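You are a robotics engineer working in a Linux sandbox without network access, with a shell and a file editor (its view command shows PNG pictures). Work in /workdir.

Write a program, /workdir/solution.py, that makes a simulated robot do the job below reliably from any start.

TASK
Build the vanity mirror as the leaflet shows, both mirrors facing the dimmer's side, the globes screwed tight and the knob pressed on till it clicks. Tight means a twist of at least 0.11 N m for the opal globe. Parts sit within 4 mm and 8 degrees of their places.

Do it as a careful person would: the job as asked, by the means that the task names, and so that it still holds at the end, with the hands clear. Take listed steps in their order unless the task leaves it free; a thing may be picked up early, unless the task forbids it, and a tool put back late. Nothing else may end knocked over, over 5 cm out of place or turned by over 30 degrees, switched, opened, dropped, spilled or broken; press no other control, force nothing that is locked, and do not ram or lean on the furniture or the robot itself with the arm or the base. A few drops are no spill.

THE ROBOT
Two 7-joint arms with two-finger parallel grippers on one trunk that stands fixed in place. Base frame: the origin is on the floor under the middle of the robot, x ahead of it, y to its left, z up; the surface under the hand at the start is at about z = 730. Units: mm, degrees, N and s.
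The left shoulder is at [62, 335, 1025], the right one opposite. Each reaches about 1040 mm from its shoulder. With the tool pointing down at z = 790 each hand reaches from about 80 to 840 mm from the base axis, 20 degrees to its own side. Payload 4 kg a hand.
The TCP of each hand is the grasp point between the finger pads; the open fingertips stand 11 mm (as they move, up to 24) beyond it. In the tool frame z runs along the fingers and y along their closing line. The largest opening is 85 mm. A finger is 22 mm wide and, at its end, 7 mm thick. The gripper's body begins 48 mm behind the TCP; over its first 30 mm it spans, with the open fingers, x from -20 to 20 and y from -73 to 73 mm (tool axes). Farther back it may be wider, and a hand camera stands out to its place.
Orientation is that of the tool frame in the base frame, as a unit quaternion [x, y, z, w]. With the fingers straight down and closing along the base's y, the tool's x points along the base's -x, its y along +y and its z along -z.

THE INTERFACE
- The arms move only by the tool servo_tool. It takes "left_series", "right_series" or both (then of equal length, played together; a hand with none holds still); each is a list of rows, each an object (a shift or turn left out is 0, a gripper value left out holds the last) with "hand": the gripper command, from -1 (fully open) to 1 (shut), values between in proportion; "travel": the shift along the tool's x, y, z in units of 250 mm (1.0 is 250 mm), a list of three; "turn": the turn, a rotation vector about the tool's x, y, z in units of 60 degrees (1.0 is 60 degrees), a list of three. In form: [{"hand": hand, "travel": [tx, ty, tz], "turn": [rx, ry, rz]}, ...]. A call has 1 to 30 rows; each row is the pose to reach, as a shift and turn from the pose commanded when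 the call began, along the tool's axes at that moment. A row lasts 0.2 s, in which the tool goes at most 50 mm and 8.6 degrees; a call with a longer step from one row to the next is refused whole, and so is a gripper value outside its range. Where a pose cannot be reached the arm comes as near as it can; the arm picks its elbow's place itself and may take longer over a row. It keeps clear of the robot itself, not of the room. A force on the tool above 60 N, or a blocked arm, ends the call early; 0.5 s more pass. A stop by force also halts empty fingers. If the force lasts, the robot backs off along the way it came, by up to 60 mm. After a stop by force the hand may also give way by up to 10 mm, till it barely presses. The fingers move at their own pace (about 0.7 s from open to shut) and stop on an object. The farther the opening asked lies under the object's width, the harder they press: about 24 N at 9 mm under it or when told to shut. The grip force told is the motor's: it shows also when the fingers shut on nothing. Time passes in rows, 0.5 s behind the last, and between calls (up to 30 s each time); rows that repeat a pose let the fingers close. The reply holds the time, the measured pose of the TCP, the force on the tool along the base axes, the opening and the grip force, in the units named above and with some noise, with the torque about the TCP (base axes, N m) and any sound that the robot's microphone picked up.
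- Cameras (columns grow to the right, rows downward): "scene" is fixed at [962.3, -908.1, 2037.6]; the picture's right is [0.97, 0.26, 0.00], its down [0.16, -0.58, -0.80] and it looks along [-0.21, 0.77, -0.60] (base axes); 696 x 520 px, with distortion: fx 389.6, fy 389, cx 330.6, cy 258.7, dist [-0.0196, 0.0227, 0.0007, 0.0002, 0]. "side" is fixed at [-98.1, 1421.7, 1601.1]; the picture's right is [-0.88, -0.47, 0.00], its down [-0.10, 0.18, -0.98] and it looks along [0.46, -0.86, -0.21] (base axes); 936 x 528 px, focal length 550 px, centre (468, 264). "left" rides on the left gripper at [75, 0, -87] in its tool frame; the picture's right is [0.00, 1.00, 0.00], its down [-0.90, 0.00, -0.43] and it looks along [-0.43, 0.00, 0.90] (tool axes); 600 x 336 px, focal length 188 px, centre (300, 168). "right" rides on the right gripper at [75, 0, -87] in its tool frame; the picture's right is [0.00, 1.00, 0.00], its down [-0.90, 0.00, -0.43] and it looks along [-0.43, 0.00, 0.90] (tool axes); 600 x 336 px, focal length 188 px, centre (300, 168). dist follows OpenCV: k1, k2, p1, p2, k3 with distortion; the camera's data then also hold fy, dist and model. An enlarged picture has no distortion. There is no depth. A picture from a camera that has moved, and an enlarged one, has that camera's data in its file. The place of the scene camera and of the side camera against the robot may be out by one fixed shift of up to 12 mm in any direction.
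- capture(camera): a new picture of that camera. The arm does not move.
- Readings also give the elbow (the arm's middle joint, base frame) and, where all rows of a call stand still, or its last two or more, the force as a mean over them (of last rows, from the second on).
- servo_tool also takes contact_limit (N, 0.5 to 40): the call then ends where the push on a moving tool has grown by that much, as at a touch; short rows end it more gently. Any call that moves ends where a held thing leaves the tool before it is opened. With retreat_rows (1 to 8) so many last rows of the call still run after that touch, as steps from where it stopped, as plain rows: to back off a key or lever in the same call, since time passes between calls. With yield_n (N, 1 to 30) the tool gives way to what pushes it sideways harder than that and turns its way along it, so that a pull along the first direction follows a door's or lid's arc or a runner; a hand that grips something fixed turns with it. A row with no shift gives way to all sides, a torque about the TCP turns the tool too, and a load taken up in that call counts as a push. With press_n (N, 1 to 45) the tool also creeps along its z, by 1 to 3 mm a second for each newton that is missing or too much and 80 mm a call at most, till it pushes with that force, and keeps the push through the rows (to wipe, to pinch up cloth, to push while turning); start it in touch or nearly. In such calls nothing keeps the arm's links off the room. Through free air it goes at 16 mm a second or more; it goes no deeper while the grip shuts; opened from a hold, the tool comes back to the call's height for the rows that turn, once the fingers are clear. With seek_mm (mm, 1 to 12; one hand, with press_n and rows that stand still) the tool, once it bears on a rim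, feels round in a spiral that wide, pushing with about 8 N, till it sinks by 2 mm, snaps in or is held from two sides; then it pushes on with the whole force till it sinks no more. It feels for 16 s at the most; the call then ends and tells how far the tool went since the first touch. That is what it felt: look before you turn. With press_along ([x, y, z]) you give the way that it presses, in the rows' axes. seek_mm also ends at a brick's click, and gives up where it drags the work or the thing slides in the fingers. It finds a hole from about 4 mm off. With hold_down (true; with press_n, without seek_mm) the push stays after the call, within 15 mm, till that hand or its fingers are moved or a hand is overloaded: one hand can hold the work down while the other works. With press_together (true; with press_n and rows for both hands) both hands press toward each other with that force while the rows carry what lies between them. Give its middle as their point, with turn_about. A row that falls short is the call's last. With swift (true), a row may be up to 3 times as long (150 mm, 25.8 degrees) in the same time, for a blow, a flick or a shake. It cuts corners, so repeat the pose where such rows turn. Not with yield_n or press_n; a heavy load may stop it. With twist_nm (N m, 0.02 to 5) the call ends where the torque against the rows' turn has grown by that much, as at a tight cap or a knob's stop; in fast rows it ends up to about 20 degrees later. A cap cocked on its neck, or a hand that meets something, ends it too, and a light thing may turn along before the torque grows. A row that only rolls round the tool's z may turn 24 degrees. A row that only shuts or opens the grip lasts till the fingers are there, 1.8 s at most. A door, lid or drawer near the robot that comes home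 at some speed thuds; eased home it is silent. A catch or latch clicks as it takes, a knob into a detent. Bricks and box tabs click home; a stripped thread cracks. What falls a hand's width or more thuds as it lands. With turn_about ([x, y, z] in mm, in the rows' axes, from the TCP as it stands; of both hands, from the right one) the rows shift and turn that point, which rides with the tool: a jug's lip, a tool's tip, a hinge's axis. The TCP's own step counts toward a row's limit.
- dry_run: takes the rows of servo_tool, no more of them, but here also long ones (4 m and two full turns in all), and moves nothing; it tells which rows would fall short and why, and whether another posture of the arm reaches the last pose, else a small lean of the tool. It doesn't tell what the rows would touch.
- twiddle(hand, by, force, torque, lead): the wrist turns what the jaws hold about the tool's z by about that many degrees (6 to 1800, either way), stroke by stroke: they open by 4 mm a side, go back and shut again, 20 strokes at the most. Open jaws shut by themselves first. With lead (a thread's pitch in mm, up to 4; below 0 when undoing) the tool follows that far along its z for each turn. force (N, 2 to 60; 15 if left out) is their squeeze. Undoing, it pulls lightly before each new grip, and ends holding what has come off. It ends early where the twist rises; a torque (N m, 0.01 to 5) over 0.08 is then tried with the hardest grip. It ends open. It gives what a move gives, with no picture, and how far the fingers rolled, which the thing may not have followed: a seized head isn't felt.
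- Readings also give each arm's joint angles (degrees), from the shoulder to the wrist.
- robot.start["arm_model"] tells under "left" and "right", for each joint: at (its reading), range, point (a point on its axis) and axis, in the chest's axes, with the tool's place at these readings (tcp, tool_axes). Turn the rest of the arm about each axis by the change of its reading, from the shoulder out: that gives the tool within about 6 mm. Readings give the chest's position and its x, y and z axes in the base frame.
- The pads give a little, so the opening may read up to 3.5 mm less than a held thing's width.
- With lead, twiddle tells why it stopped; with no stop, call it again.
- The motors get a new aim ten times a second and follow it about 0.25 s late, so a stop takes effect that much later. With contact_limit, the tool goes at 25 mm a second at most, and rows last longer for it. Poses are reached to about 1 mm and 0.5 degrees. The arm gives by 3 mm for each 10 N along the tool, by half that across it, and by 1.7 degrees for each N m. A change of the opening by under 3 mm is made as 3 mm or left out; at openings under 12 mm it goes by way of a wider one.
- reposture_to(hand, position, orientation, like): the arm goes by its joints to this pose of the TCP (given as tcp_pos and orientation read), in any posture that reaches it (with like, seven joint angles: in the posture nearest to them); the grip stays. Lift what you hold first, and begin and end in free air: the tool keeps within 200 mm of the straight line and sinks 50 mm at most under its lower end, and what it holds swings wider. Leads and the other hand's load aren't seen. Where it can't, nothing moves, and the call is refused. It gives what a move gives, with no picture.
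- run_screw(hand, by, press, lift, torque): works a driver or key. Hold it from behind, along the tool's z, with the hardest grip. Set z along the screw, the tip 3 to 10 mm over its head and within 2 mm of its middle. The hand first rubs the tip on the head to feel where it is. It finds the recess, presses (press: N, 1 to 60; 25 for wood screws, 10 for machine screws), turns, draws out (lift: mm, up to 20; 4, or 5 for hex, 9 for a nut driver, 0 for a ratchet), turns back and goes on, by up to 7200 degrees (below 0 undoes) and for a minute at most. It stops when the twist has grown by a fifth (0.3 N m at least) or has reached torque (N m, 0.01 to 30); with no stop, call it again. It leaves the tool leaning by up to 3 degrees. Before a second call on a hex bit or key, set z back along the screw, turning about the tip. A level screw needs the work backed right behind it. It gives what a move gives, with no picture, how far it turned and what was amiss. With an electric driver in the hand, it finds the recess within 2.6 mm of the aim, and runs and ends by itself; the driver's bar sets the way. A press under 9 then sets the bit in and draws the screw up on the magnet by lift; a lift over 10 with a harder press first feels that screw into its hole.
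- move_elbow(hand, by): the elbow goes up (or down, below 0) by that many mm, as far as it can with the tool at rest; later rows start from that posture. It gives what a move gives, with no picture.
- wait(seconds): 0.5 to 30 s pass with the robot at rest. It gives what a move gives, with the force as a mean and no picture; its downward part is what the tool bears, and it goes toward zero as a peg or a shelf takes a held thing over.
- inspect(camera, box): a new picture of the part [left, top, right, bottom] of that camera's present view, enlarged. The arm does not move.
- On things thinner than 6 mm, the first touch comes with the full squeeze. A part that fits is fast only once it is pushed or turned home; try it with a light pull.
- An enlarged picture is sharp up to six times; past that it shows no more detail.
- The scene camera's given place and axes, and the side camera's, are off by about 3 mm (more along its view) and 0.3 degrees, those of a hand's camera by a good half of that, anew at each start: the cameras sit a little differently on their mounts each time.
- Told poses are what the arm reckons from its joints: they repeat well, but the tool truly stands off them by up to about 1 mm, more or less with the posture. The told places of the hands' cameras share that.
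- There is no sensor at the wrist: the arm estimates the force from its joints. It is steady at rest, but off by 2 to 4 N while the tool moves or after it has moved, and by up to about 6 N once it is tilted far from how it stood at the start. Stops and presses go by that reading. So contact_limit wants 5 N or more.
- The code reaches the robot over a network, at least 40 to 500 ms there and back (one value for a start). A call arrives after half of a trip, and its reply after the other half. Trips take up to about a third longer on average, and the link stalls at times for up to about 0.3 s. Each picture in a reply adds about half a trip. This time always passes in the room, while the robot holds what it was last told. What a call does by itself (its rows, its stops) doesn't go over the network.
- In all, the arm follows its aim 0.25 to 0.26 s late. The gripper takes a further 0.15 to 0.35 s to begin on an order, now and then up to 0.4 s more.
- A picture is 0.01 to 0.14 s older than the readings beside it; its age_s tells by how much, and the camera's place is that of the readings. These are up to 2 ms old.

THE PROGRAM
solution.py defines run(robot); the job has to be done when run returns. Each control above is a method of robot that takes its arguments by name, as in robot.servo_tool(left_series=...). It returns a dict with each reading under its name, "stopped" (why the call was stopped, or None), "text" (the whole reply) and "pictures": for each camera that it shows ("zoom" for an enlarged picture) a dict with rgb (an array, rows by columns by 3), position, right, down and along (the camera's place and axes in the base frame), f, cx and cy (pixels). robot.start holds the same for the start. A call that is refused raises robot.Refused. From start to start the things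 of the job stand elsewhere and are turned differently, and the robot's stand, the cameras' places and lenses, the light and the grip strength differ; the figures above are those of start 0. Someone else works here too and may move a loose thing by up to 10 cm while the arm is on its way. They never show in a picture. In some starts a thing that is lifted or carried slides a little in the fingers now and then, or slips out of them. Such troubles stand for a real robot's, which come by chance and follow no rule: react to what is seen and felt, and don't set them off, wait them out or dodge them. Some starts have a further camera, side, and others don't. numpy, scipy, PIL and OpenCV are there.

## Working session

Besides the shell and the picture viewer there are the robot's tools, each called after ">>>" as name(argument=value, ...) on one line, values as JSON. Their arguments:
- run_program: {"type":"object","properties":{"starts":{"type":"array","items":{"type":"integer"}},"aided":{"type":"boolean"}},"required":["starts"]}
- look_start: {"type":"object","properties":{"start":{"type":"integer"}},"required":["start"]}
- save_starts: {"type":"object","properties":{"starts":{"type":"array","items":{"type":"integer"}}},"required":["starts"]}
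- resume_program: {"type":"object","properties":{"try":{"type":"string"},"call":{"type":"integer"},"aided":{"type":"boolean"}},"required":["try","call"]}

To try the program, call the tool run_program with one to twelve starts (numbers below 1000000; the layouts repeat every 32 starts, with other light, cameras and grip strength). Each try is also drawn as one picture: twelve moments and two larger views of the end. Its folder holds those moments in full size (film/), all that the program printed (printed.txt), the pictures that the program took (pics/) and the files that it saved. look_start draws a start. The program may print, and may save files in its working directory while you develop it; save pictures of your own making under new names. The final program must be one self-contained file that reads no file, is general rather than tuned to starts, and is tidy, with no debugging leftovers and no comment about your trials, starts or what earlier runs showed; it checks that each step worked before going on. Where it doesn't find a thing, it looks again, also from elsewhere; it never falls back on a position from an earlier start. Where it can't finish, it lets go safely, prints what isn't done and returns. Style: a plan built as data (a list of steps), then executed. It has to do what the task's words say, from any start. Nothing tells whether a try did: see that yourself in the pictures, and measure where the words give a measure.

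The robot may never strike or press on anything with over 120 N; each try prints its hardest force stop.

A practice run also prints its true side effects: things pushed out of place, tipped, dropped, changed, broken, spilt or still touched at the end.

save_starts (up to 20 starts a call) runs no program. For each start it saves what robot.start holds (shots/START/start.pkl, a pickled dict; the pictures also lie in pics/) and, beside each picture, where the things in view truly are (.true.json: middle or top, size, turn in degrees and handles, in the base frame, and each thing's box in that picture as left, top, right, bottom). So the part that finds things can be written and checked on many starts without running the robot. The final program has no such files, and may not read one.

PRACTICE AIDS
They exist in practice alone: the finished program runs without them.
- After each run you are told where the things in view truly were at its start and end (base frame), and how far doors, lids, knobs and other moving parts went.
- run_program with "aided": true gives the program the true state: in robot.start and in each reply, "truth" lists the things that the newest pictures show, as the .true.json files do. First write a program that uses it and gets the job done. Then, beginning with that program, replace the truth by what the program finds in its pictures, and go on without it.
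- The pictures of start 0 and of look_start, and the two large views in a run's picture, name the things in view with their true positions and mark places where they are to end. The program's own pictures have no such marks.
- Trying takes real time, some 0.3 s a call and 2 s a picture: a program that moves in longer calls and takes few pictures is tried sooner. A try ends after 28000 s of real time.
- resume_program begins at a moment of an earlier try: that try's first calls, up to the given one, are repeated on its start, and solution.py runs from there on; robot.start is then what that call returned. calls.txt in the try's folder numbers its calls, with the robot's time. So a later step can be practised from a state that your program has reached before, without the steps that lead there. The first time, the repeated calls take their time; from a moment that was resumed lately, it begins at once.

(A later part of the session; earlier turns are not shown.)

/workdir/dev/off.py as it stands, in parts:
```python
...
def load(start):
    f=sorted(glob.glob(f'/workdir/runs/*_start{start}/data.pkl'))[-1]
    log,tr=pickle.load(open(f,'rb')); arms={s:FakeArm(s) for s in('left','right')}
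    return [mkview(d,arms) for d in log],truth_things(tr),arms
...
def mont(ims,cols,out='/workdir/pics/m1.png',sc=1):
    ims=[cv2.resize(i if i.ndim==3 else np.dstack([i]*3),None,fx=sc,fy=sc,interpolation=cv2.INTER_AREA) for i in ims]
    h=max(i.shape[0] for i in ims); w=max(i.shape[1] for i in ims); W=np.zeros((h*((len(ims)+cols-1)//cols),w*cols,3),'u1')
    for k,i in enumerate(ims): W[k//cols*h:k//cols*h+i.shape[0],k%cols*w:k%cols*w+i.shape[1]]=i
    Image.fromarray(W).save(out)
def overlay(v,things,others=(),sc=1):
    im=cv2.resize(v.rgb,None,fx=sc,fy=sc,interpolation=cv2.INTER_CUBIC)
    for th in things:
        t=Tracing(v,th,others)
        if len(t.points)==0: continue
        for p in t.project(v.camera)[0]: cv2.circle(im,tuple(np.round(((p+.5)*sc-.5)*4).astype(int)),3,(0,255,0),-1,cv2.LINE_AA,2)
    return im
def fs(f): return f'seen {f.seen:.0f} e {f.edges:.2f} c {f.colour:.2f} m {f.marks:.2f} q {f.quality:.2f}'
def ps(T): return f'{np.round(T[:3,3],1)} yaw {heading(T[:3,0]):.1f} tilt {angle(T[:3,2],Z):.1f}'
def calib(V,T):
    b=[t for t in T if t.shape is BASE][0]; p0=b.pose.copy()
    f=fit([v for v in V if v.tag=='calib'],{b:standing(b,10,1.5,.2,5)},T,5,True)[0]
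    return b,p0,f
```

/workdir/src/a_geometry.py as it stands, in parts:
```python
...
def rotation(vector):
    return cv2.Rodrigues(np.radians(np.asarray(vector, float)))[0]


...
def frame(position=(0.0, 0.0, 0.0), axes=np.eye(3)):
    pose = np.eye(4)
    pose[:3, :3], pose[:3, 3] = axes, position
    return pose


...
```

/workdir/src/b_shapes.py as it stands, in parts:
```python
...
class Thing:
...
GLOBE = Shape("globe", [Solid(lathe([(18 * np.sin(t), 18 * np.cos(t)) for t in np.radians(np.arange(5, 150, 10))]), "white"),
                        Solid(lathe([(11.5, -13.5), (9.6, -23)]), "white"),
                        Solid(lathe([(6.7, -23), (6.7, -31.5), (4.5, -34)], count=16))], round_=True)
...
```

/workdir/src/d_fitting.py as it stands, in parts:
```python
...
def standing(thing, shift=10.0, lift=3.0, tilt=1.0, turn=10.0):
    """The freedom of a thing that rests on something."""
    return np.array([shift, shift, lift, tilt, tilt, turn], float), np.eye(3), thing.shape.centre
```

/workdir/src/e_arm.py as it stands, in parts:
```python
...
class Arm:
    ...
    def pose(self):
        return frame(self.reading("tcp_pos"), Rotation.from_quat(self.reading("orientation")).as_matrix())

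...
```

```bash
cd /workdir && cat src/c_pictures.py src/d_fitting.py
```

```text
# ---------------------------------------------------------------- pictures

def between(values, a, b, c=np.inf, d=np.inf):
    """1 from b to c, falling to 0 at a and at d."""
    rising = np.clip((values - a) / (b - a), 0, 1)
    return rising if c == np.inf else rising * np.clip((d - values) / (d - c), 0, 1)


def tones_of(rgb):
    """How much each pixel looks like each material."""
    hue, saturation, value = cv2.split(cv2.cvtColor(rgb, cv2.COLOR_RGB2HSV))
    warm = wrap(hue)
    gilt = saturation + 0.2 * between(warm, 30, 44)
    return {"white": between(saturation, 0.20, 0.12) * between(value, 0.45, 0.62),
            "brass": between(warm, 10, 18, 62, 72) * between(gilt, 0.55, 0.66) * between(value, 0.10, 0.20),
            "oak": between(warm, 18, 25, 50, 60) * between(saturation, 0.10, 0.18, 0.58, 0.68) * between(value, 0.3, 0.5),
            "pink": between(warm, -62, -48, -8, 2) * between(saturation, 0.08, 0.16) * between(value + saturation, 0.7, 0.9),
            "purple": between(hue, 235, 250, 302, 315) * between(saturation, 0.10, 0.17) * between(value, 0.95, 0.85)}


class View:
    """A hand camera's picture. The camera's pose has the columns right, down and along."""

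    def __init__(self, picture, arm):
        self.arm, self.tool, self.opening = arm, arm.pose, arm.opening
        self.rgb = picture["rgb"]
        self.f, self.middle = picture["f"], np.array([picture["cx"], picture["cy"]]) - 0.5
        axes = Rotation.from_matrix(np.array([picture[key] for key in ("right", "down", "along")]).T).as_matrix()
        self.on_tool = inv(self.tool) @ frame(picture["position"], axes)

    @property
    def camera(self):
        return self.tool @ self.arm.mount @ self.on_tool

    @cached_property
    def smooth(self):
        return cv2.GaussianBlur(self.rgb.astype(np.float32) / 255, (0, 0), 0.9)

    @cached_property
    def lab(self):
        return cv2.cvtColor(self.smooth, cv2.COLOR_RGB2Lab)

    @cached_property
    def tones(self):
        return {name: tone.astype(np.float32) for name, tone in tones_of(self.smooth).items()}

    @cached_property
    def fingers(self):
        return [Solid(block(*box.T) * (1, side, 1)) for box in hand_boxes(self.opening)[:5] for side in (1, -1)]

    def project(self, points, camera=None):
        seen = local(self.camera if camera is None else camera, points)
        depth = np.maximum(seen[..., 2:], 1.0)
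        return self.middle + self.f * seen[..., :2] / depth, depth[..., 0]

    def holds(self, pixels, border=3):
        return np.all((pixels >= border) & (pixels <= np.array(self.rgb.shape[1::-1]) - 1 - border), axis=-1)

    def cover(self, placed_solids, grow=0.0):
        """The pixels that the (pose, solid) pairs cover, grown by some mm."""
        mask = np.zeros(self.rgb.shape[:2], np.uint8)
        for pose, solid in placed_solids:
            pixels, depth = self.project(carried(pose, solid.corners))
            if depth.min() > 5:
                outline = cv2.convexHull(np.round(pixels).astype(np.int32))
                cv2.fillConvexPoly(mask, outline, 1)
                cv2.polylines(mask, [outline], True, 1, int(np.clip(2 * grow * self.f / np.median(depth), 1, 40)))
        return mask.astype(bool)


def sampled(image, pixels):
    """The image's values at an n x m array of pixel positions."""
    return cv2.remap(image, pixels.astype(np.float32), None, cv2.INTER_LINEAR, borderMode=cv2.BORDER_REPLICATE)


# ---------------------------------------------------------------- fitting a shape's edges to pictures

class Tracing:
    """Points along the edges of a thing that one view should show, in the thing's own frame."""

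    def __init__(self, view, thing, others):
        self.view, self.thing = view, thing
        eye, shape = view.camera[:3, 3], thing.shape
        own_eye = local(thing.pose, eye)
        ends, inside, tones, marks = [], [], [], []
        for solid in shape.solids:
            edges, outline = solid.edges(own_eye)
            ends.append(edges)
            inside.append(np.tile(solid.centre, (len(edges), 1)))
            tones += [solid.tone if flag else None for flag in outline]
            marks += [False] * len(edges)
        for loop, facing in shape.marks:
            if np.dot(unit(own_eye - loop[0]), facing) > 0.15:
                ends.append(np.stack([loop, np.roll(loop, 1, axis=0)], axis=1))
                inside.append(np.tile(loop.mean(axis=0), (len(loop), 1)))
                tones += [None] * len(loop)
                marks += [True] * len(loop)
        ends = np.vstack(ends)
        pixels, _ = view.project(carried(thing.pose, ends))
        spans = norm(pixels[:, 1] - pixels[:, 0], axis=1)
        counts = np.clip(np.round(spans / 7), 1, 80).astype(int)
        edge = np.repeat(np.arange(len(ends)), counts)
        share = (np.arange(len(edge)) - np.repeat(np.cumsum(counts) - counts, counts) + 0.5) / counts[edge]
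        along = (ends[:, 1] - ends[:, 0])[edge]
        points = ends[edge, 0] + share[:, None] * along
        placed = carried(thing.pose, points)
        pixels, depth = view.project(placed)
        keep = view.holds(pixels) & (depth > 30) & (spans[edge] > 0.5)
        for solid in shape.solids:
            keep[keep] = ~solid.hides(own_eye, points[keep])
        screens = [(view.tool, view.fingers)]
        screens += [(other.pose, other.shape.solids) for other in others if other is not thing and
                    norm(np.cross(other.centre - eye, unit(thing.centre - eye))) < other.shape.radius + shape.radius]
        for pose, solids in screens:
            for solid in solids:
                keep[keep] = ~solid.hides(local(pose, eye), local(pose, placed[keep]), 0.0 if pose is view.tool else 0.8)
        self.points, self.along, self.inside = points[keep], unit(along[keep]), np.vstack(inside)[edge][keep]
        self.length = ((spans / counts)[edge] * depth / view.f)[keep]
        self.tone, self.mark = np.array(tones, object)[edge][keep], np.array(marks)[edge][keep]

    def project(self, camera):
        """Each point's pixel, the edge's outward normal there and the mm that a pixel spans."""
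        pixels, depth = self.view.project(carried(self.thing.pose, self.points), camera)
        ahead, _ = self.view.project(carried(self.thing.pose, self.points + self.along), camera)
        inside, _ = self.view.project(carried(self.thing.pose, self.inside), camera)
        normals = unit(ahead - pixels)[:, ::-1] * (1, -1)
        normals *= np.where(np.sum(normals * (pixels - inside), axis=1) < 0, -1, 1)[:, None]
        return pixels, normals, depth / self.view.f

    def match(self, camera, reach):
        """Looks across each edge, up to reach mm either way, for the likeliest step in colour."""
        pixels, normals, scale = self.project(camera)
        half = np.maximum(reach / scale, 2.5)
        count = int(np.clip(half.max(), 4, 40))
        pitch = half / count
        offsets = np.arange(-count - 4, count + 5) * pitch[:, None]
        line = pixels[:, None] + offsets[..., None] * normals[:, None]
        beside = 1.5 * (normals[:, ::-1] * (1, -1))[:, None]
        colour = sum(sampled(self.view.lab, line + k * beside) for k in (-1, 0, 1)) / 3
        step = np.zeros(offsets.shape)
        step[:, 1:-1] = norm(colour[:, 2:] - colour[:, :-2], axis=2) / np.minimum(pitch, 1.5)[:, None]
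        merit = step / (step + 12.0)
        self.within, self.beyond = np.ones(offsets.shape), np.zeros(offsets.shape)
        for tone in set(self.tone) - {None}:
            rows = self.tone == tone
            depth = (np.maximum(1.2 / scale[rows], 3.0)[:, None] * normals[rows])[:, None]
            self.within[rows] = sampled(self.view.tones[tone], line[rows] - depth)
            self.beyond[rows] = sampled(self.view.tones[tone], line[rows] + depth)
        merit *= (0.4 + 0.6 * self.within) * (1 - 0.4 * self.beyond) * np.exp(-0.5 * (offsets / half[:, None]) ** 2)
        peak = (step >= np.roll(step, 1, axis=1)) & (step > np.roll(step, -1, axis=1)) & (step > 2.5)
        merit *= peak & (np.abs(offsets) <= half[:, None]) & self.view.holds(line, 1)
        row, best = np.arange(len(pixels)), np.clip(merit.argmax(axis=1), 1, offsets.shape[1] - 2)
        before, at, after = (step[row, best + k] for k in (-1, 0, 1))
        fine = np.clip(0.5 * (before - after) / np.minimum(before - 2 * at + after, -1e-6), -0.5, 0.5)
        self.found = pixels + ((offsets[row, best] + fine * pitch)[:, None] * normals)
        self.strength = np.where(merit[row, best] > 0, np.clip(at / 8.0, 0, 1), 0.0)
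        self.within, self.beyond = self.within[:, count + 4], self.beyond[:, count + 4]

    def errors(self, camera):
        """How far each found edge lies from the model's in mm, its spread, and the way that closes the gap."""
        pixels, normals, scale = self.project(camera)
        slope = (pixels - self.view.middle) / self.view.f
        way = np.column_stack([normals, -np.sum(normals * slope, axis=1)]) @ camera[:3, :3].T
        return np.sum((self.found - pixels) * normals, axis=1) * scale, np.hypot(0.3, 0.5 * scale), way


@dataclass
class Fit:
    """How well a thing's model lies on the pictures; all but seen (mm of edge) are shares."""
    seen: float = 0.0
    edges: float = 0.0
    colour: float = 0.0
    marks: float = 0.0

    @property
    def quality(self):
        return self.edges * (0.4 + 0.6 * self.colour) if self.seen > 25 else 0.0


def moved(pose, change, axes, pivot):
    """The pose after a shift and a turn about its own point pivot, both given along the axes."""
    turn, centre = rotation(axes @ change[3:]), carried(pose, pivot)
    return frame(centre + axes @ change[:3] + turn @ (pose[:3, 3] - centre), turn @ pose[:3, :3])


def fit(views, freedoms, others=(), reach=6.0, calibrate=False):
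    """Moves things until their edges lie on those in the views, and returns a Fit for each.

    freedoms maps each thing to (spreads, axes, pivot): how far it may be from its present pose in
    three shifts and three turns. With calibrate, the cameras' seats on the hands are fitted too.
    """
    things = list(freedoms)
    arms = list({view.arm: None for view in views}) if calibrate else []
    spreads = np.concatenate([freedoms[thing][0] for thing in things] + [(2, 2, 2.5, 0.2, 0.2, 0.2)] * len(arms)
                             + [(0.5, 0.5, 0.5)] * len(views))
    first_view = 6 * (len(things) + len(arms))
    state = np.zeros(len(spreads))
    poses, mounts = [thing.pose for thing in things], [arm.mount for arm in arms]
    screens = [*things, *(other for other in others if other not in things)]

    def camera(view):
        return shifted(view.camera, state[first_view + 3 * views.index(view):][:3])

    reaches = [reach * 0.6 ** k for k in range(8) if reach * 0.6 ** k > 1.5] + [1.5, 1.2]
    for span in reaches:
        tracings = [Tracing(view, thing, screens) for view in views for thing in things]
        tracings = [tracing for tracing in tracings if len(tracing.points) > 3]
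        for round_ in range(4):
            normal, pull = np.diag(1 / spreads ** 2), -state / spreads ** 2
            for tracing in tracings:
                view, thing = tracing.view, tracing.thing
                if round_ % 2 == 0:
                    tracing.match(camera(view), span)
                error, spread, way = tracing.errors(camera(view))
                weight = tracing.strength * np.minimum(tracing.length / 6, 1) / spread ** 2
                weight /= 1 + (error / np.maximum(spread * 1.2, span * (0.35 if round_ % 2 == 0 else 0.25))) ** 2
                points, (_, axes, pivot) = carried(thing.pose, tracing.points), freedoms[thing]
                slopes = np.zeros((len(points), len(state)))
                lever = np.radians(np.cross(points - carried(thing.pose, pivot), way))
                slopes[:, 6 * things.index(thing):][:, :6] = np.hstack([way @ axes, lever @ axes])
                slopes[:, first_view + 3 * views.index(view):][:, :3] = -way
                if calibrate:
                    lever = np.radians(np.cross(points - view.camera[:3, 3], way))
                    slopes[:, 6 * (len(things) + arms.index(view.arm)):][:, :6] = -np.hstack(
                        [way @ view.tool[:3, :3], lever @ view.tool[:3, :3]])
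                normal += slopes.T @ (slopes * weight[:, None])
                pull += slopes.T @ (weight * error)
            state += np.linalg.solve(normal, pull)
            for k, thing in enumerate(things):
                thing.pose = moved(poses[k], state[6 * k:][:6], *freedoms[thing][1:])
            for k, arm in enumerate(arms):
                arm.mount = moved(mounts[k], state[6 * (len(things) + k):][:6], np.eye(3), Arm.CAMERA[:3, 3])
    return [judge([(tracing, camera(tracing.view)) for tracing in tracings if tracing.thing is thing]) for thing in things]


def judge(tracings):
    if not tracings:
        return Fit()
    rows = []
    for tracing, camera in tracings:
        tracing.match(camera, 1.5)
        error, spread, _ = tracing.errors(camera)
        rows.append(np.column_stack([tracing.length, tracing.strength * np.exp(-0.5 * (error / (2 * spread)) ** 2),
                                     tracing.within * (1 - 0.7 * tracing.beyond), np.not_equal(tracing.tone, None),
                                     tracing.mark]))
    length, support, colour, toned, mark = np.vstack(rows).T
    weight = length * (1 + toned)
    return Fit(length.sum(), np.sum(support * weight) / weight.sum(),
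               np.sum(colour * length * toned) / max(np.sum(length * toned), 1e-6),
               np.sum(support * length * mark) / max(np.sum(length * mark), 1e-6))


def standing(thing, shift=10.0, lift=3.0, tilt=1.0, turn=10.0):
    """The freedom of a thing that rests on something."""
    return np.array([shift, shift, lift, tilt, tilt, turn], float), np.eye(3), thing.shape.centre
```

```bash
cd /workdir && cat src/e_arm.py src/f_planning.py src/g_crew.py
```

```text
# ---------------------------------------------------------------- arms

class Link:
    """The robot's controls, remembering the newest readings and the sounds heard."""

    def __init__(self, robot):
        self.robot, self.readings, self.sounds = robot, robot.start, []

    def call(self, control, **arguments):
        try:
            reply = getattr(self.robot, control)(**arguments)
        except self.robot.Refused as refusal:
            raise Trouble(f"{control} was refused: {refusal}") from refusal
        if "left_tcp_pos" in reply:
            self.readings = reply
        if reply.get("heard"):
            self.sounds.append(str(reply["heard"]))
        return reply


def lean_and_yaw(axes):
    """Splits a tool orientation into its lean from straight down and its turn about the vertical."""
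    lean = swing(-Z, axes[:, 2])
    return lean, heading((rotation(-lean) @ axes @ HAND_DOWN)[:, 0])


def tool_axes(lean, yaw):
    return rotation(lean) @ rotation(Z * yaw) @ HAND_DOWN


class Arm:
    STEP_MM, STEP_DEGREES, ROWS = 42.0, 8.0, 20
    FULL_OPENING = 85.2
    CAMERA = frame((75.0, 0.0, -87.0), np.array([Y, unit((-0.9026, 0, -0.4305)), unit((-0.4305, 0, 0.9026))]).T)

    def __init__(self, link, side):
        self.link, self.side = link, side
        start = link.robot.start
        model = start["arm_model"][side]
        joints = np.array(model["point"], float)
        shoulder = np.array([joints[0, 0], joints[0, 1], joints[1, 2]])
        self.shoulder = np.array(start["chest position"]) + shoulder @ np.array(start["chest axes"])
        self.upper, self.fore = norm(joints[3] - shoulder), norm(joints[5] - joints[3])
        self.hand = norm(model["tcp"] - joints[5])
        self.roll_sign = np.sign(np.dot(model["axis"][6], model["tool_axes"][2]))
        self.outward = np.sign(self.shoulder[1])
        self.aim, self.trust = self.pose, 3
        self.asked = self.opening
        self.mount = np.eye(4)
        self.load = self.in_hand = None

    def reading(self, name):
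        return self.link.readings[f"{self.side}_{name}"]

    @property
    def pose(self):
        return frame(self.reading("tcp_pos"), Rotation.from_quat(self.reading("orientation")).as_matrix())

    @property
    def opening(self):
        return float(np.clip(self.reading("gripper_width"), 0.0, self.FULL_OPENING))

    def posture(self, poses):
        """Shoulder-to-wrist distance, wrist bend, wrist roll, elbow and wrist, with the elbow up."""
        along = poses[..., :3, 2]
        wrist = poses[..., :3, 3] - self.hand * along
        span = norm(wrist - self.shoulder, axis=-1, keepdims=True)
        line = (wrist - self.shoulder) / span
        ahead = np.minimum((self.upper ** 2 - self.fore ** 2 + span ** 2) / (2 * span), self.upper)
        elbow = self.shoulder + ahead * line + np.sqrt(self.upper ** 2 - ahead ** 2) * unit(Z - line[..., 2:] * line)
        forearm = unit(wrist - elbow)
        roll = np.degrees(np.arctan2(-np.sum(forearm * poses[..., :3, 1], axis=-1),
                                     np.sum(forearm * poses[..., :3, 0], axis=-1)))
        return span[..., 0], angle(forearm, along), roll, elbow, wrist

    def comfort(self, poses, any_roll=False):
        """Roughly the degrees left to the nearest joint limit or singular posture; below 0 is out of reach."""
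        span, bend, roll, _, wrist = self.posture(poses)
        margins = [(self.upper + self.fore - 6 - span) / 2, (span - 290) / 2, 110 - bend, bend - 15,
                   (wrist[..., 0] - 170) / 2, (norm((wrist - self.shoulder)[..., :2], axis=-1) - 190) / 2]
        return np.min(margins if any_roll else margins + [165 - np.abs(roll)], axis=0)

    def reachable(self, pose):
        """The pose, drawn in toward the shoulder as far as it is beyond reach."""
        offset = self.posture(pose)[4] - self.shoulder
        limit = np.sqrt(max((self.upper + self.fore - 20) ** 2 - offset[2] ** 2, 0.0))
        return shifted(pose, -unit(offset * (1, 1, 0)) * max(norm(offset[:2]) - limit, 0.0))

    def path(self, waypoints):
        """Row poses from the present aim through the waypoints, turning the way that the wrist allows."""
        roll = self.roll_sign * self.reading("joint angles")[6]
        poses, start = [], self.aim
        for goal in waypoints:
            (lean_a, yaw_a), (lean_b, yaw_b) = lean_and_yaw(start[:3, :3]), lean_and_yaw(goal[:3, :3])
            roll_b = self.posture(goal)[2]
            turn = (roll - roll_b) + wrap(yaw_b - yaw_a - (roll - roll_b))
            shift = goal[:3, 3] - start[:3, 3]
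            count = int(max(norm(shift) / self.STEP_MM, np.hypot(turn, norm(lean_b - lean_a)) * 1.15 / self.STEP_DEGREES)) + 1
            poses += [frame(start[:3, 3] + t * shift, tool_axes(lean_a + t * (lean_b - lean_a), yaw_a + t * turn))
                      for t in np.arange(1, count + 1) / count]
            start, roll = goal, roll_b
        return np.array(poses)

    def rows(self, poses):
        grip = float(np.clip(1 - 2 * self.asked / self.FULL_OPENING, -1, 1))
        steps = [inv(self.aim) @ pose for pose in poses]
        return {f"{self.side}_series": [{"hand": grip, "travel": (step[:3, 3] / 250).tolist(),
                                         "turn": (rotation_vector(step[:3, :3]) / 60).tolist()} for step in steps]}

    def send(self, poses, **options):
        """Plays rows and keeps track of the commanded pose, which a stop or a press leaves uncertain."""
        reply = self.link.call("servo_tool", **self.rows(poses), **options)
        self.aim = poses[-1]
        distance, turn = apart(self.aim, self.pose)
        if reply["stopped"] or "press_n" in options or distance > 3 or turn > 2:
            self.forget_aim()
        elif self.trust < 3 and not options:
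            self.trust += 1
            error = inv(self.aim) @ self.pose
            self.aim = self.aim @ frame(error[:3, 3] / self.trust, rotation(rotation_vector(error[:3, :3]) / self.trust))
        return reply

    def forget_aim(self):
        self.aim, self.trust = self.pose, 0

    def follow(self, poses):
        """Moves through free air and checks that the tool got there."""
        for first in range(0, len(poses), self.ROWS):
            rows = list(poses[first:first + self.ROWS])
            if norm(rows[0][:3, 3] - self.aim[:3, 3]) > 48 or apart(rows[0], self.aim)[1] > 8.4:
                rows = self.line(rows[0]) + rows[1:]
            unsure = self.trust == 0
            reply = self.send(rows[:30])
            distance, turn = apart(rows[-1], self.pose)
            if reply["stopped"] or distance > (30 if unsure else 12) or turn > 8:
                raise Trouble(f"the {self.side} hand did not get through: {reply['stopped'] or 'it fell short'}")

    def line(self, goal, step=STEP_MM):
        shift, turn = goal[:3, 3] - self.aim[:3, 3], rotation_vector(goal[:3, :3] @ self.aim[:3, :3].T)
        count = int(max(norm(shift) / step, norm(turn) / min(self.STEP_DEGREES, step / 2))) + 1
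        return [frame(self.aim[:3, 3] + t * shift, rotation(t * turn) @ self.aim[:3, :3])
                for t in np.arange(1, count + 1) / count]

    def move(self, goal, step=STEP_MM):
        self.follow(self.line(goal, step))

    def feel(self, goal, limit=6.0, step=2.5):
        """Moves in a line until the tool is there or touches something; tells whether it touched."""
        poses = self.line(goal, step)
        return any(self.send(poses[first:first + 30], contact_limit=limit)["stopped"]
                   for first in range(0, len(poses), 30))

    def press_down(self, force, rows=8, **options):
        return self.send([self.aim] * rows, press_n=force, press_along=(-Z @ self.aim[:3, :3]).tolist(), **options)

    def fingers(self, opening):
        if abs(opening - self.asked) > 1:
            self.asked = opening
            trust = self.trust
            self.send([self.aim])
            self.trust = min(trust, self.trust)


# ---------------------------------------------------------------- what stands where, and the room between

class World:
    def __init__(self):
        self.things, self.mat, self.base = [], None, None

    def all(self, shape):
        return [thing for thing in self.things if thing.shape is shape]

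    def floor(self, points):
        """The height of the mat or the table under the points."""
        if self.mat is None:
            return np.full(np.shape(points)[:-1], MAT_Z)
        on_mat = np.all(np.abs(local(self.mat.pose, points)[..., :2]) < MAT.box[1, :2], axis=-1)
        return np.where(on_mat, MAT_Z, TABLE_Z)

    def set_base(self, pose):
        self.base.pose = pose
        for thing in self.things:
            if thing.seat is not None:
                thing.pose = pose @ thing.seat


class Room:
    """Tells how far a hand and its load are from the things around."""

    FAR = 40.0

    def __init__(self, world, without=()):
        self.world = world
        things = [thing for thing in world.things if thing not in without]
        self.clouds = [carried(thing.pose, thing.shape.skin) for thing in things]
        self.centres = np.array([thing.centre for thing in things]).reshape(-1, 3)
        self.radii = np.array([thing.shape.radius for thing in things])

    def near(self, pose, box):
        """The points within FAR of a box that rides on the pose, in that pose's frame."""
        centres = local(pose, self.centres)
        close = norm(centres - np.clip(centres, *box), axis=1) < self.radii + self.FAR
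        points = local(pose, np.vstack([self.clouds[i] for i in np.flatnonzero(close)] + [np.zeros((0, 3))]))
        return points[np.all((points > box[0] - self.FAR) & (points < box[1] + self.FAR), axis=1)]

    def over_floor(self, pose, corners):
        corners = carried(pose, corners)
        return (corners[:, 2] - self.world.floor(corners)).min()

    def round_hand(self, pose, opening):
        boxes = hand_boxes(opening)
        points = self.near(pose, np.array([(-57, -76, -360), (101, 76, 25)]))
        points[:, 1] = np.abs(points[:, 1])
        return min(box_distance(points, boxes), self.FAR)

    def under_hand(self, pose, opening):
        """Height of the fingers, and of the rest of the hand, over the floor."""
        boxes = hand_boxes(opening)
        corners = [block(box[:, 0], (-box[1, 1], box[1, 1]), box[:, 2]) for box in boxes]
        return self.over_floor(pose, np.vstack(corners[:2])), self.over_floor(pose, np.vstack(corners[2:]))

    def round_part(self, pose, shape):
        return min(box_distance(self.near(pose, shape.box), shape.box[None]), self.FAR)

    def round_forearm(self, arm, pose):
        elbow, wrist = arm.posture(pose)[3:]
        axes = rotation(swing(Z, elbow - wrist))
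        box = np.array([(-55.0, -55.0, 0.0), (55.0, 55.0, arm.fore)])
        return min(box_distance(self.near(frame(wrist, axes), box), box[None]), self.FAR)

    def round_arm(self, arm, pose, opening):
        gap = min(self.round_hand(pose, opening), self.round_forearm(arm, pose), *self.under_hand(pose, opening))
        if arm.load:
            held = pose @ arm.in_hand
            gap = min(gap, self.round_part(held, arm.load.shape), self.over_floor(held, arm.load.shape.skin))
        return gap


def route(world, arm, goal):
    """Row poses to the goal: the lowest way over the things around that the arm can follow."""
    room = Room(world, [arm.load])
    ends = (arm.aim, goal)
    gaps = [room.round_arm(arm, pose, arm.opening) for pose in ends]
    ease = min(0.0, *(arm.comfort(pose, True) - 3 for pose in ends))
    lowest = max(pose[2, 3] for pose in ends)

    def raised(pose, height, lean_kept):
        lean, yaw = lean_and_yaw(pose[:3, :3])
        return arm.reachable(frame((*pose[:2, 3], height), tool_axes(lean * lean_kept, yaw)))

    def ways():
        yield [goal]
        for rise, inward, lean_kept in itertools.product((0, 50, 100, 150, 200, 260, 320), (0, 120), (1, 0)):
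            if lowest + rise < 1220 or rise == 0:
                high = [raised(pose, lowest + rise, lean_kept) for pose in ends]
                yield [high[0], *[shifted(pose, -inward * X) for pose in high if inward and pose[0, 3] > 450], high[1], goal]

    best = (-np.inf, None)
    for way in ways():
        poses = arm.path(way)
        if arm.comfort(poses, True).min() < ease or np.abs(np.diff(arm.posture(poses)[2][2:])).max(initial=0) > 180:
            continue
        spare = np.inf
        checked = np.concatenate([poses, [shifted(b, (a - b)[:3, 3] / 2) for a, b in zip([arm.aim, *poses], poses)]])
        for pose in checked:
            wanted = min(30.0, *(gap - 2 + 0.15 * norm(pose[:3, 3] - end[:3, 3]) for gap, end in zip(gaps, ends)))
            gap = room.round_arm(arm, pose, arm.opening)
            spare = min(spare, gap - wanted if gap > min(6.0, wanted) else -100.0)
            if spare <= best[0]:
                break
        if spare >= 0:
            return poses
        best = max(best, (spare, poses), key=lambda entry: entry[0])
    if best[0] > -25:
        return best[1]
    raise Trouble(f"no free way for the {arm.side} hand")


def viewpoints(world, arms, points, distance, elevations, azimuths=range(0, 360, 30), subject=None):
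    """Free and reachable tool poses from which a hand's camera sees the points, the best first."""
    middle = points.mean(axis=0)
    others = [thing for thing in world.things if thing is not subject and thing is not world.mat]
    found = []
    for (rank, elevation), azimuth in itertools.product(enumerate(elevations), azimuths):
        ray = rotation(np.cross(Z, bearing(azimuth)) * elevation) @ bearing(azimuth)
        axes = tool_axes(np.cross(bearing(azimuth), Z) * (80 - elevation), azimuth)
        eye = middle - distance * ray
        pose = frame(eye - axes @ Arm.CAMERA[:3, 3], axes)
        able = [arm for arm in arms if arm.comfort(pose) > 2]
        if not able:
            continue
        hidden = np.zeros(len(points), bool)
        for thing in others:
            if norm(np.cross(thing.centre - middle, ray)) < thing.shape.radius + norm(points - middle, axis=1).max():
                for solid in thing.shape.solids:
                    hidden |= solid.hides(local(thing.pose, eye), local(thing.pose, points), 2.0)
        for arm in able:
            effort = norm(pose[:3, 3] - arm.aim[:3, 3]) / 20 + abs(arm.posture(pose)[2] - arm.posture(arm.aim)[2]) / 15
            found.append((15 * rank + 300 * hidden.mean() + effort + max(0, 12 - arm.comfort(pose)), arm, pose))
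    room = Room(world, [arm.load for arm in arms])
    for _, arm, pose in sorted(found, key=lambda entry: entry[0]):
        if room.round_arm(arm, pose, Arm.FULL_OPENING if arm.load is None else arm.opening) > 20:
            yield arm, pose


# ---------------------------------------------------------------- getting about and looking

class Crew:
    """The two arms; one works while the other waits at its own side."""

    def __init__(self, robot):
        self.link, self.world = Link(robot), World()
        self.arms = [Arm(self.link, side) for side in ("left", "right")]

    def other(self, arm):
        return self.arms[arm is self.arms[0]]

    def park(self, arm):
        spot = np.array([330.0, arm.outward * 640.0, 1120.0])
        if norm(arm.aim[:3, 3] - spot) > 20:
            poses = [frame(spot, tool_axes(np.zeros(3), yaw)) for yaw in range(0, 360, 45)]
            roll = arm.posture(arm.aim)[2]
            arm.follow(route(self.world, arm, min((pose for pose in poses if arm.comfort(pose) > 10),
                                                  key=lambda pose: abs(arm.posture(pose)[2] - roll))))

    def go(self, arm, pose):
        self.park(self.other(arm))
        arm.follow(route(self.world, arm, pose))

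    def picture(self, arm, points, border=12.0):
        """An enlarged picture that holds the points."""
        seen = local(arm.pose @ arm.mount @ Arm.CAMERA, points)
        start = self.link.robot.start["pictures"][arm.side]
        size = np.array(start["rgb"].shape[1::-1], float)
        depth = np.maximum(seen[:, 2:], 20.0)
        pixels, border = size / 2 + start["f"] * seen[:, :2] / depth, start["f"] * border / depth
        low, high = np.clip((pixels - border).min(axis=0), 0, size), np.clip((pixels + border).max(axis=0), 0, size)
        extent = size * max(1 / 6, *((high - low) / size))
        corner = np.clip((low + high - extent) / 2, 0, size - extent)
        box = np.round([*corner, *(corner + extent)]).astype(int).tolist()
        return View(self.link.call("inspect", camera=arm.side, box=box)["pictures"]["zoom"], arm)

    def look(self, points, distance, elevations, azimuths=range(0, 360, 30), arms=None, subject=None, border=12.0):
        """Takes a hand to a place from which its camera sees the points, and takes a picture."""
        arms = arms or [arm for arm in self.arms if arm.load is None]
        for arm, pose in itertools.islice(viewpoints(self.world, arms, points, distance, elevations, azimuths, subject), 4):
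            try:
                self.go(arm, pose)
            except Trouble:
                continue
            if arm.load is None:
                arm.fingers(Arm.FULL_OPENING)
            return self.picture(arm, points, border)
        return None
```

```bash
cd /workdir && cat dev/truth.py dev/collect.py dev/off.py dev/mont.py
```

```text
def truth_things(things):
    table={'vanity mirror base':(BASE,10,0),'grooved post':(POST,-81,0),'mirror panel':(PANEL,-63.5,0),'light bar':(BAR,-16,0),'round magnifier':(MAGNIFIER,15,0),
    'opal globe':(GLOBE,3,0),'dimmer knob':(KNOB,-9,0),'oak magnifier rest':(MAGNIFIER_REST,-11,90),'purple work mat':(MAT,3,90),'oak globe rest':(GLOBE_REST,-9,90),
    'oak post rest':(POST_REST,-12,90),'oak mirror rest':(PANEL_REST,-11,90),'vanity mirror leaflet':(LEAFLET,-133,90)}
    out=[]
    for t in things:
        if t['name'] not in table: continue
        sh,dz,dy=table[t['name']]; c=t['centre']; T=level(c[0],c[1],c[2]+dz,t['yaw']+dy)
        if sh is LEAFLET: T=T@frame((-96.5,0,0))
        th=Thing(sh,T); th.raw=t; out.append(th)
    return out
import pickle, time
def run(robot):
    c=Crew(robot); w=c.world; t0=time.time()
    tr=robot.start['truth']; w.things=truth_things(tr if isinstance(tr,list) else tr['things'])
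    w.mat=w.all(MAT)[0]; w.base=w.all(BASE)[0]
    if not w.all(LEAFLET): w.things.append(Thing(LEAFLET,w.mat.pose@frame((200,0,-6))))
    log=[]
    def keep(tag,v,th=None):
        if v is None: print('no view',tag); return
        log.append(dict(tag=tag,side=v.arm.side,tool=v.tool,opening=v.opening,rgb=v.rgb,f=v.f,middle=v.middle,on_tool=v.on_tool,thing=None if th is None else th.raw))
    for x,y in [(-100,-300),(130,-300),(100,-20),(-80,-20),(-80,280),(130,280)]:
        keep('survey',c.look(carried(w.mat.pose,rectangle(140,250,15,x,y)),430,(83,70,60),(0,180),border=10))
    for arm in c.arms:
        used=[]
        for k in range(4):
            az=[a for a in range(0,360,30) if all(abs(wrap(a-u))>=60 for u in used)]
            v=c.look(carried(w.base.pose,BASE.corners),(290,250,290,250)[k],((80,65,50),(55,65,45))[k%2],az,[arm],w.base)
            keep('calib',v,w.base)
            if v: used.append(heading(-v.tool[:3,0]))
    for th in w.things:
        if th.shape in (POST,PANEL,BAR,GLOBE,MAGNIFIER,KNOB):
            pts=carried(th.pose,th.shape.corners) if th.shape is not GLOBE else th.pose[:3,3]+block((-24,24),(-24,24),(-15,18))
            d=170+th.shape.radius*0.7
            v=c.look(pts,d,(80,65,55),subject=th); keep('close',v,th)
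            if v:
                a0=heading(-v.tool[:3,0])
                keep('close',c.look(pts,d,(55,65,45),[a for a in range(0,360,30) if 60<=abs(wrap(a-a0))<=120],subject=th),th)
    pickle.dump((log,[t.raw for t in w.things if hasattr(t,'raw')]),open('data.pkl','wb'))
    print('real',time.time()-t0,'cpu',time.process_time())
import pickle,glob,time,sys,types,json
exec(''.join(open(f).read() for f in sorted(glob.glob('/workdir/src/*.py')))+open('/workdir/dev/truth.py').read())
from PIL import Image
class FakeArm:
    def __init__(s,side): s.side=side; s.mount=np.eye(4); s.load=None
def mkview(d,arms):
    v=View.__new__(View); v.arm=arms[d['side']]
    for k in ('tool','opening','rgb','f','middle','on_tool'): setattr(v,k,d[k])
    v.tag=d.get('tag'); v.thing=d.get('thing'); return v
def load(start):
    f=sorted(glob.glob(f'/workdir/runs/*_start{start}/data.pkl'))[-1]
    log,tr=pickle.load(open(f,'rb')); arms={s:FakeArm(s) for s in('left','right')}
    return [mkview(d,arms) for d in log],truth_things(tr),arms
STARTS=[1,2,3,5,6,7,8,9,10,15]
def mont(ims,cols,out='/workdir/pics/m1.png',sc=1):
    ims=[cv2.resize(i if i.ndim==3 else np.dstack([i]*3),None,fx=sc,fy=sc,interpolation=cv2.INTER_AREA) for i in ims]
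    h=max(i.shape[0] for i in ims); w=max(i.shape[1] for i in ims); W=np.zeros((h*((len(ims)+cols-1)//cols),w*cols,3),'u1')
    for k,i in enumerate(ims): W[k//cols*h:k//cols*h+i.shape[0],k%cols*w:k%cols*w+i.shape[1]]=i
    Image.fromarray(W).save(out)
def overlay(v,things,others=(),sc=1):
    im=cv2.resize(v.rgb,None,fx=sc,fy=sc,interpolation=cv2.INTER_CUBIC)
    for th in things:
        t=Tracing(v,th,others)
        if len(t.points)==0: continue
        for p in t.project(v.camera)[0]: cv2.circle(im,tuple(np.round(((p+.5)*sc-.5)*4).astype(int)),3,(0,255,0),-1,cv2.LINE_AA,2)
    return im
def fs(f): return f'seen {f.seen:.0f} e {f.edges:.2f} c {f.colour:.2f} m {f.marks:.2f} q {f.quality:.2f}'
def ps(T): return f'{np.round(T[:3,3],1)} yaw {heading(T[:3,0]):.1f} tilt {angle(T[:3,2],Z):.1f}'
def calib(V,T):
    b=[t for t in T if t.shape is BASE][0]; p0=b.pose.copy()
    f=fit([v for v in V if v.tag=='calib'],{b:standing(b,10,1.5,.2,5)},T,5,True)[0]
    return b,p0,f
import sys
from PIL import Image, ImageDraw
out=sys.argv[1]; cols=int(sys.argv[2]); files=sys.argv[3:]
ims=[Image.open(f).convert('RGB') for f in files]
import os
rot=os.environ.get('ROT'); sc=float(os.environ.get('SC',1))
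ims=[(im.rotate(180) if rot else im).resize((int(im.width*sc),int(im.height*sc)),Image.LANCZOS) for im in ims]
w=max(i.width for i in ims); h=max(i.height for i in ims)
W=Image.new('RGB',(w*cols,h*((len(ims)+cols-1)//cols)))
for i,im in enumerate(ims):
    W.paste(im,((i%cols)*w,(i//cols)*h)); ImageDraw.Draw(W).text(((i%cols)*w+3,(i//cols)*h+2),'/'.join(files[i].split('/')[-3:])[-40:],fill=(0,255,0))
W.save(out)
```

View /workdir/start0/pics/000_scene.png

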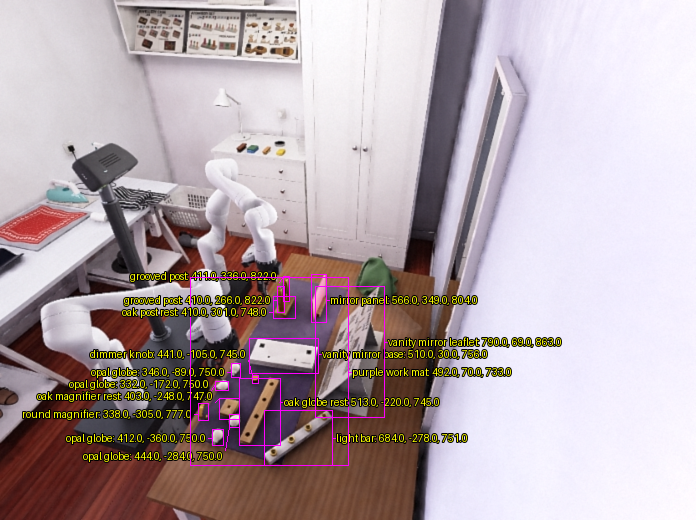

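```bash
cd /workdir && export PYTHONPATH=$PYTHONPATH:/workdir/dev && cat > /tmp/t1.py <<'E'
from off import *
V,T,A=load(1)
mont([v.rgb for v in V if v.tag=='survey'],2)
print([ (v.tag, v.thing and v.thing['name'], round(v.f)) for v in V])
print(json.dumps(T[0].raw))
E
python /tmp/t1.py; nproc; python -c "import cv2,scipy,numpy;print(cv2.__version__,scipy.__version__,numpy.__version__)"
```

```text
[('survey', None, 416), ('survey', None, 416), ('survey', None, 385), ('survey', None, 416), ('survey', None, 413), ('survey', None, 413), ('calib', 'vanity mirror base', 307), ('calib', 'vanity mirror base', 321), ('calib', 'vanity mirror base', 490), ('calib', 'vanity mirror base', 331), ('calib', 'vanity mirror base', 319), ('calib', 'vanity mirror base', 351), ('close', 'grooved post', 831), ('close', 'grooved post', 499), ('close', 'grooved post', 830), ('close', 'grooved post', 499), ('close', 'mirror panel', 308), ('close', 'mirror panel', 334), ('close', 'light bar', 301), ('close', 'light bar', 451), ('close', 'round magnifier', 854), ('close', 'round magnifier', 542), ('close', 'opal globe', 613), ('close', 'opal globe', 608), ('close', 'opal globe', 770), ('close', 'opal globe', 613), ('close', 'opal globe', 613), ('close', 'opal globe', 608), ('close', 'opal globe', 613), ('close', 'opal globe', 718), ('close', 'dimmer knob', 981), ('close', 'dimmer knob', 940)]
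{"name": "vanity mirror base", "centre": [582.0, 162.0, 756.0], "size": [260.0, 110.0, 41.0], "yaw": -69.0, "tilt": 0, "foot_top_z": [736.0, 777.0]}
2
4.12.0 1.16.1 2.3.5
```

View /workdir/pics/m1.png

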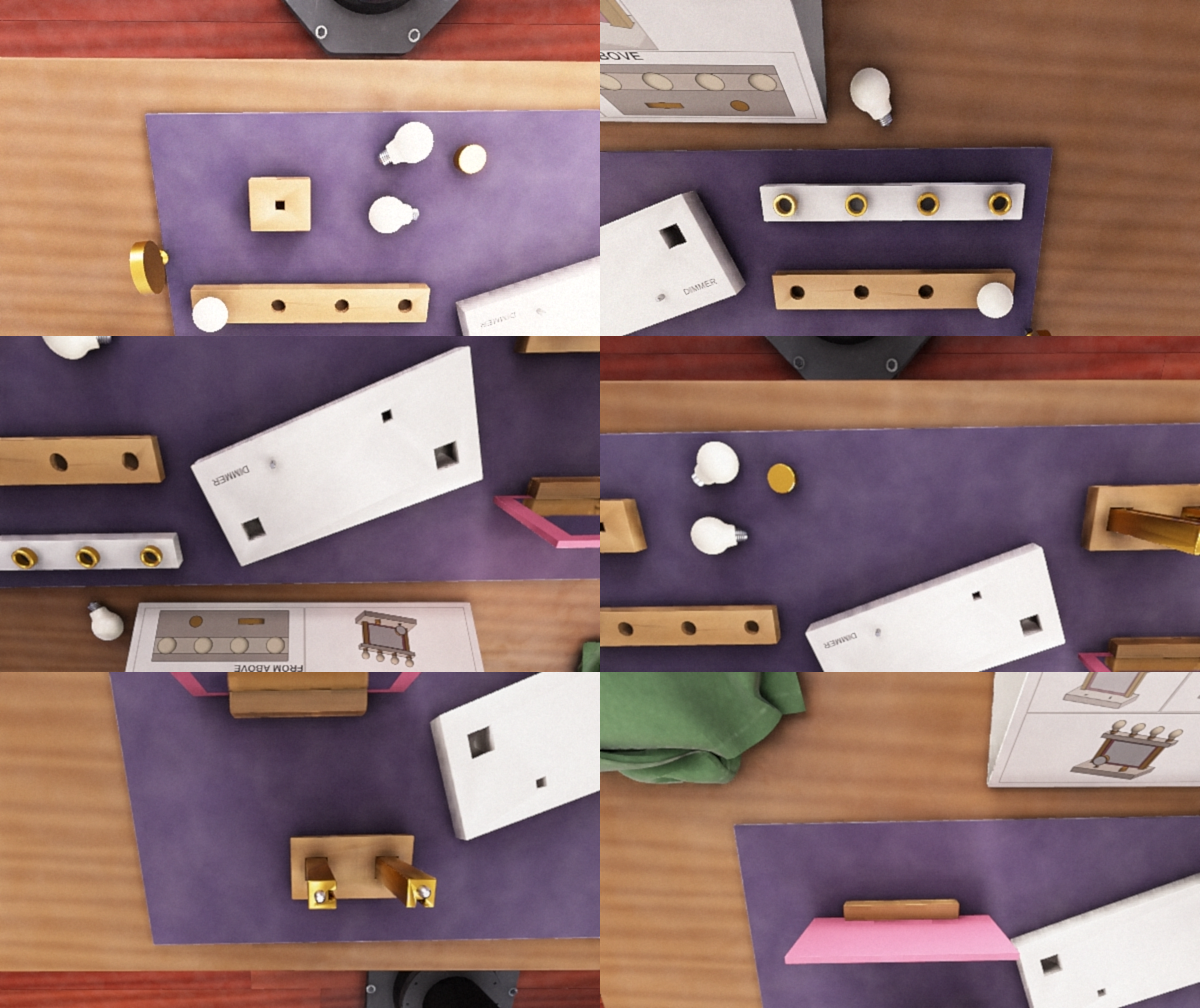

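```bash
cd /workdir && export PYTHONPATH=$PYTHONPATH:/workdir/dev && cat >> dev/off.py <<'E'
def globe_init(th,views,T):
    best=None
    c=np.array(th.raw['centre']); tilt=th.raw['tilt']
    for yaw in range(0,360,20):
        ax=rotation(Z*yaw)@rotation(Y*tilt)
        t=Thing(GLOBE,frame(c+ax[:,2]*8,ax))
        f=fit(views,{t:(np.array([5,5,3,15,15,1e-3]),ax*0+np.eye(3),np.zeros(3)) if 0 else (np.array([5,5,5,15,15,.01]),ax,np.zeros(3))},[o for o in T if o is not th],4)[0]
        if best is None or f.quality>best[0]: best=(f.quality,t.pose)
        if tilt<5: break
    th.pose=best[1]
def closefit(V,T):
    out=[]
    for th in T:
        vs=[v for v in V if v.tag=='close' and v.thing==th.raw]
        if not vs: continue
        p0=th.pose.copy()
        if th.shape is GLOBE:
            globe_init(th,vs,T); fr=(np.array([5,5,5,15,15,.01]),th.pose[:3,:3],np.zeros(3))
        else: fr=standing(th,6,3,5 if th.raw['tilt']>1 else 1,6)
        f=fit(vs,{th:fr},T,5)[0]
        out.append((th,vs,f,p0))
    return out
E
cat > /tmp/t1.py <<'E'
from off import *
s=int(sys.argv[1]); V,T,A=load(s); calib(V,T)
ims=[]
for th,vs,f,p0 in closefit(V,T):
    print(th.shape.name,fs(f),ps(th.pose),'| d',np.round(th.centre-np.array(th.raw['centre']),1),th.raw['yaw'],th.raw['tilt'])
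    if th.shape.name in sys.argv[2:]: ims+=[overlay(v,[th],T) for v in vs]
mont(ims[:8],2)
E
python /tmp/t1.py 1 post 'mirror panel' 'light bar'
```

```text
post seen 538 e 0.76 c 0.60 m 0.58 q 0.58 [456.3 406.3 739. ] yaw -88.4 tilt 0.2 | d [-0.4 -1.6 -4. ] -89.0 0
post seen 718 e 0.80 c 0.74 m 0.82 q 0.68 [458.3 336.7 738.5] yaw 179.2 tilt 0.1 | d [ 0.3 -1.4 -4.5] -179.0 0
mirror panel seen 1489 e 0.87 c 0.72 m 0.86 q 0.72 [610.9 423.9 740.7] yaw -89.4 tilt 0.4 | d [-0.9 -0.9  0.2] -89.0 0
light bar seen 2614 e 0.85 c 0.88 m 0.85 q 0.79 [ 671.1 -144.3  735.5] yaw -89.4 tilt 1.5 | d [ 0.6 -0.3 -0.5] -89.0 0
magnifier seen 469 e 0.88 c 0.46 m 0.00 q 0.59 [ 521.1 -303.3  792.3] yaw 6.9 tilt 0.2 | d [ 1.  -0.3  0.3] 7.0 0
globe seen 346 e 0.85 c 0.89 m 0.00 q 0.80 [407.2 -50.4 754.1] yaw 120.0 tilt 71.0 | d [ 1.  -0.   1.5] -115.0 71
globe seen 376 e 0.89 c 0.93 m 0.00 q 0.85 [475.1 -69.  754.4] yaw -99.7 tilt 69.8 | d [ 0.4 -0.4  1.6] 36.0 71
globe seen 248 e 0.95 c 0.98 m 0.00 q 0.94 [ 575.9 -250.5  778.2] yaw -0.0 tilt 0.2 | d [-0.1  0.5  1.2] -60.0 0
globe seen 375 e 0.89 c 0.73 m 0.00 q 0.75 [ 771.3 -124.9  747.9] yaw 39.7 tilt 70.0 | d [ 0.8 -1.6  1.1] 147.0 71
knob seen 184 e 0.97 c 0.91 m 0.00 q 0.92 [421.3   7.  734.9] yaw 14.4 tilt 0.5 | d [ 0.4 -1.  -1.1] 14.0 0
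```

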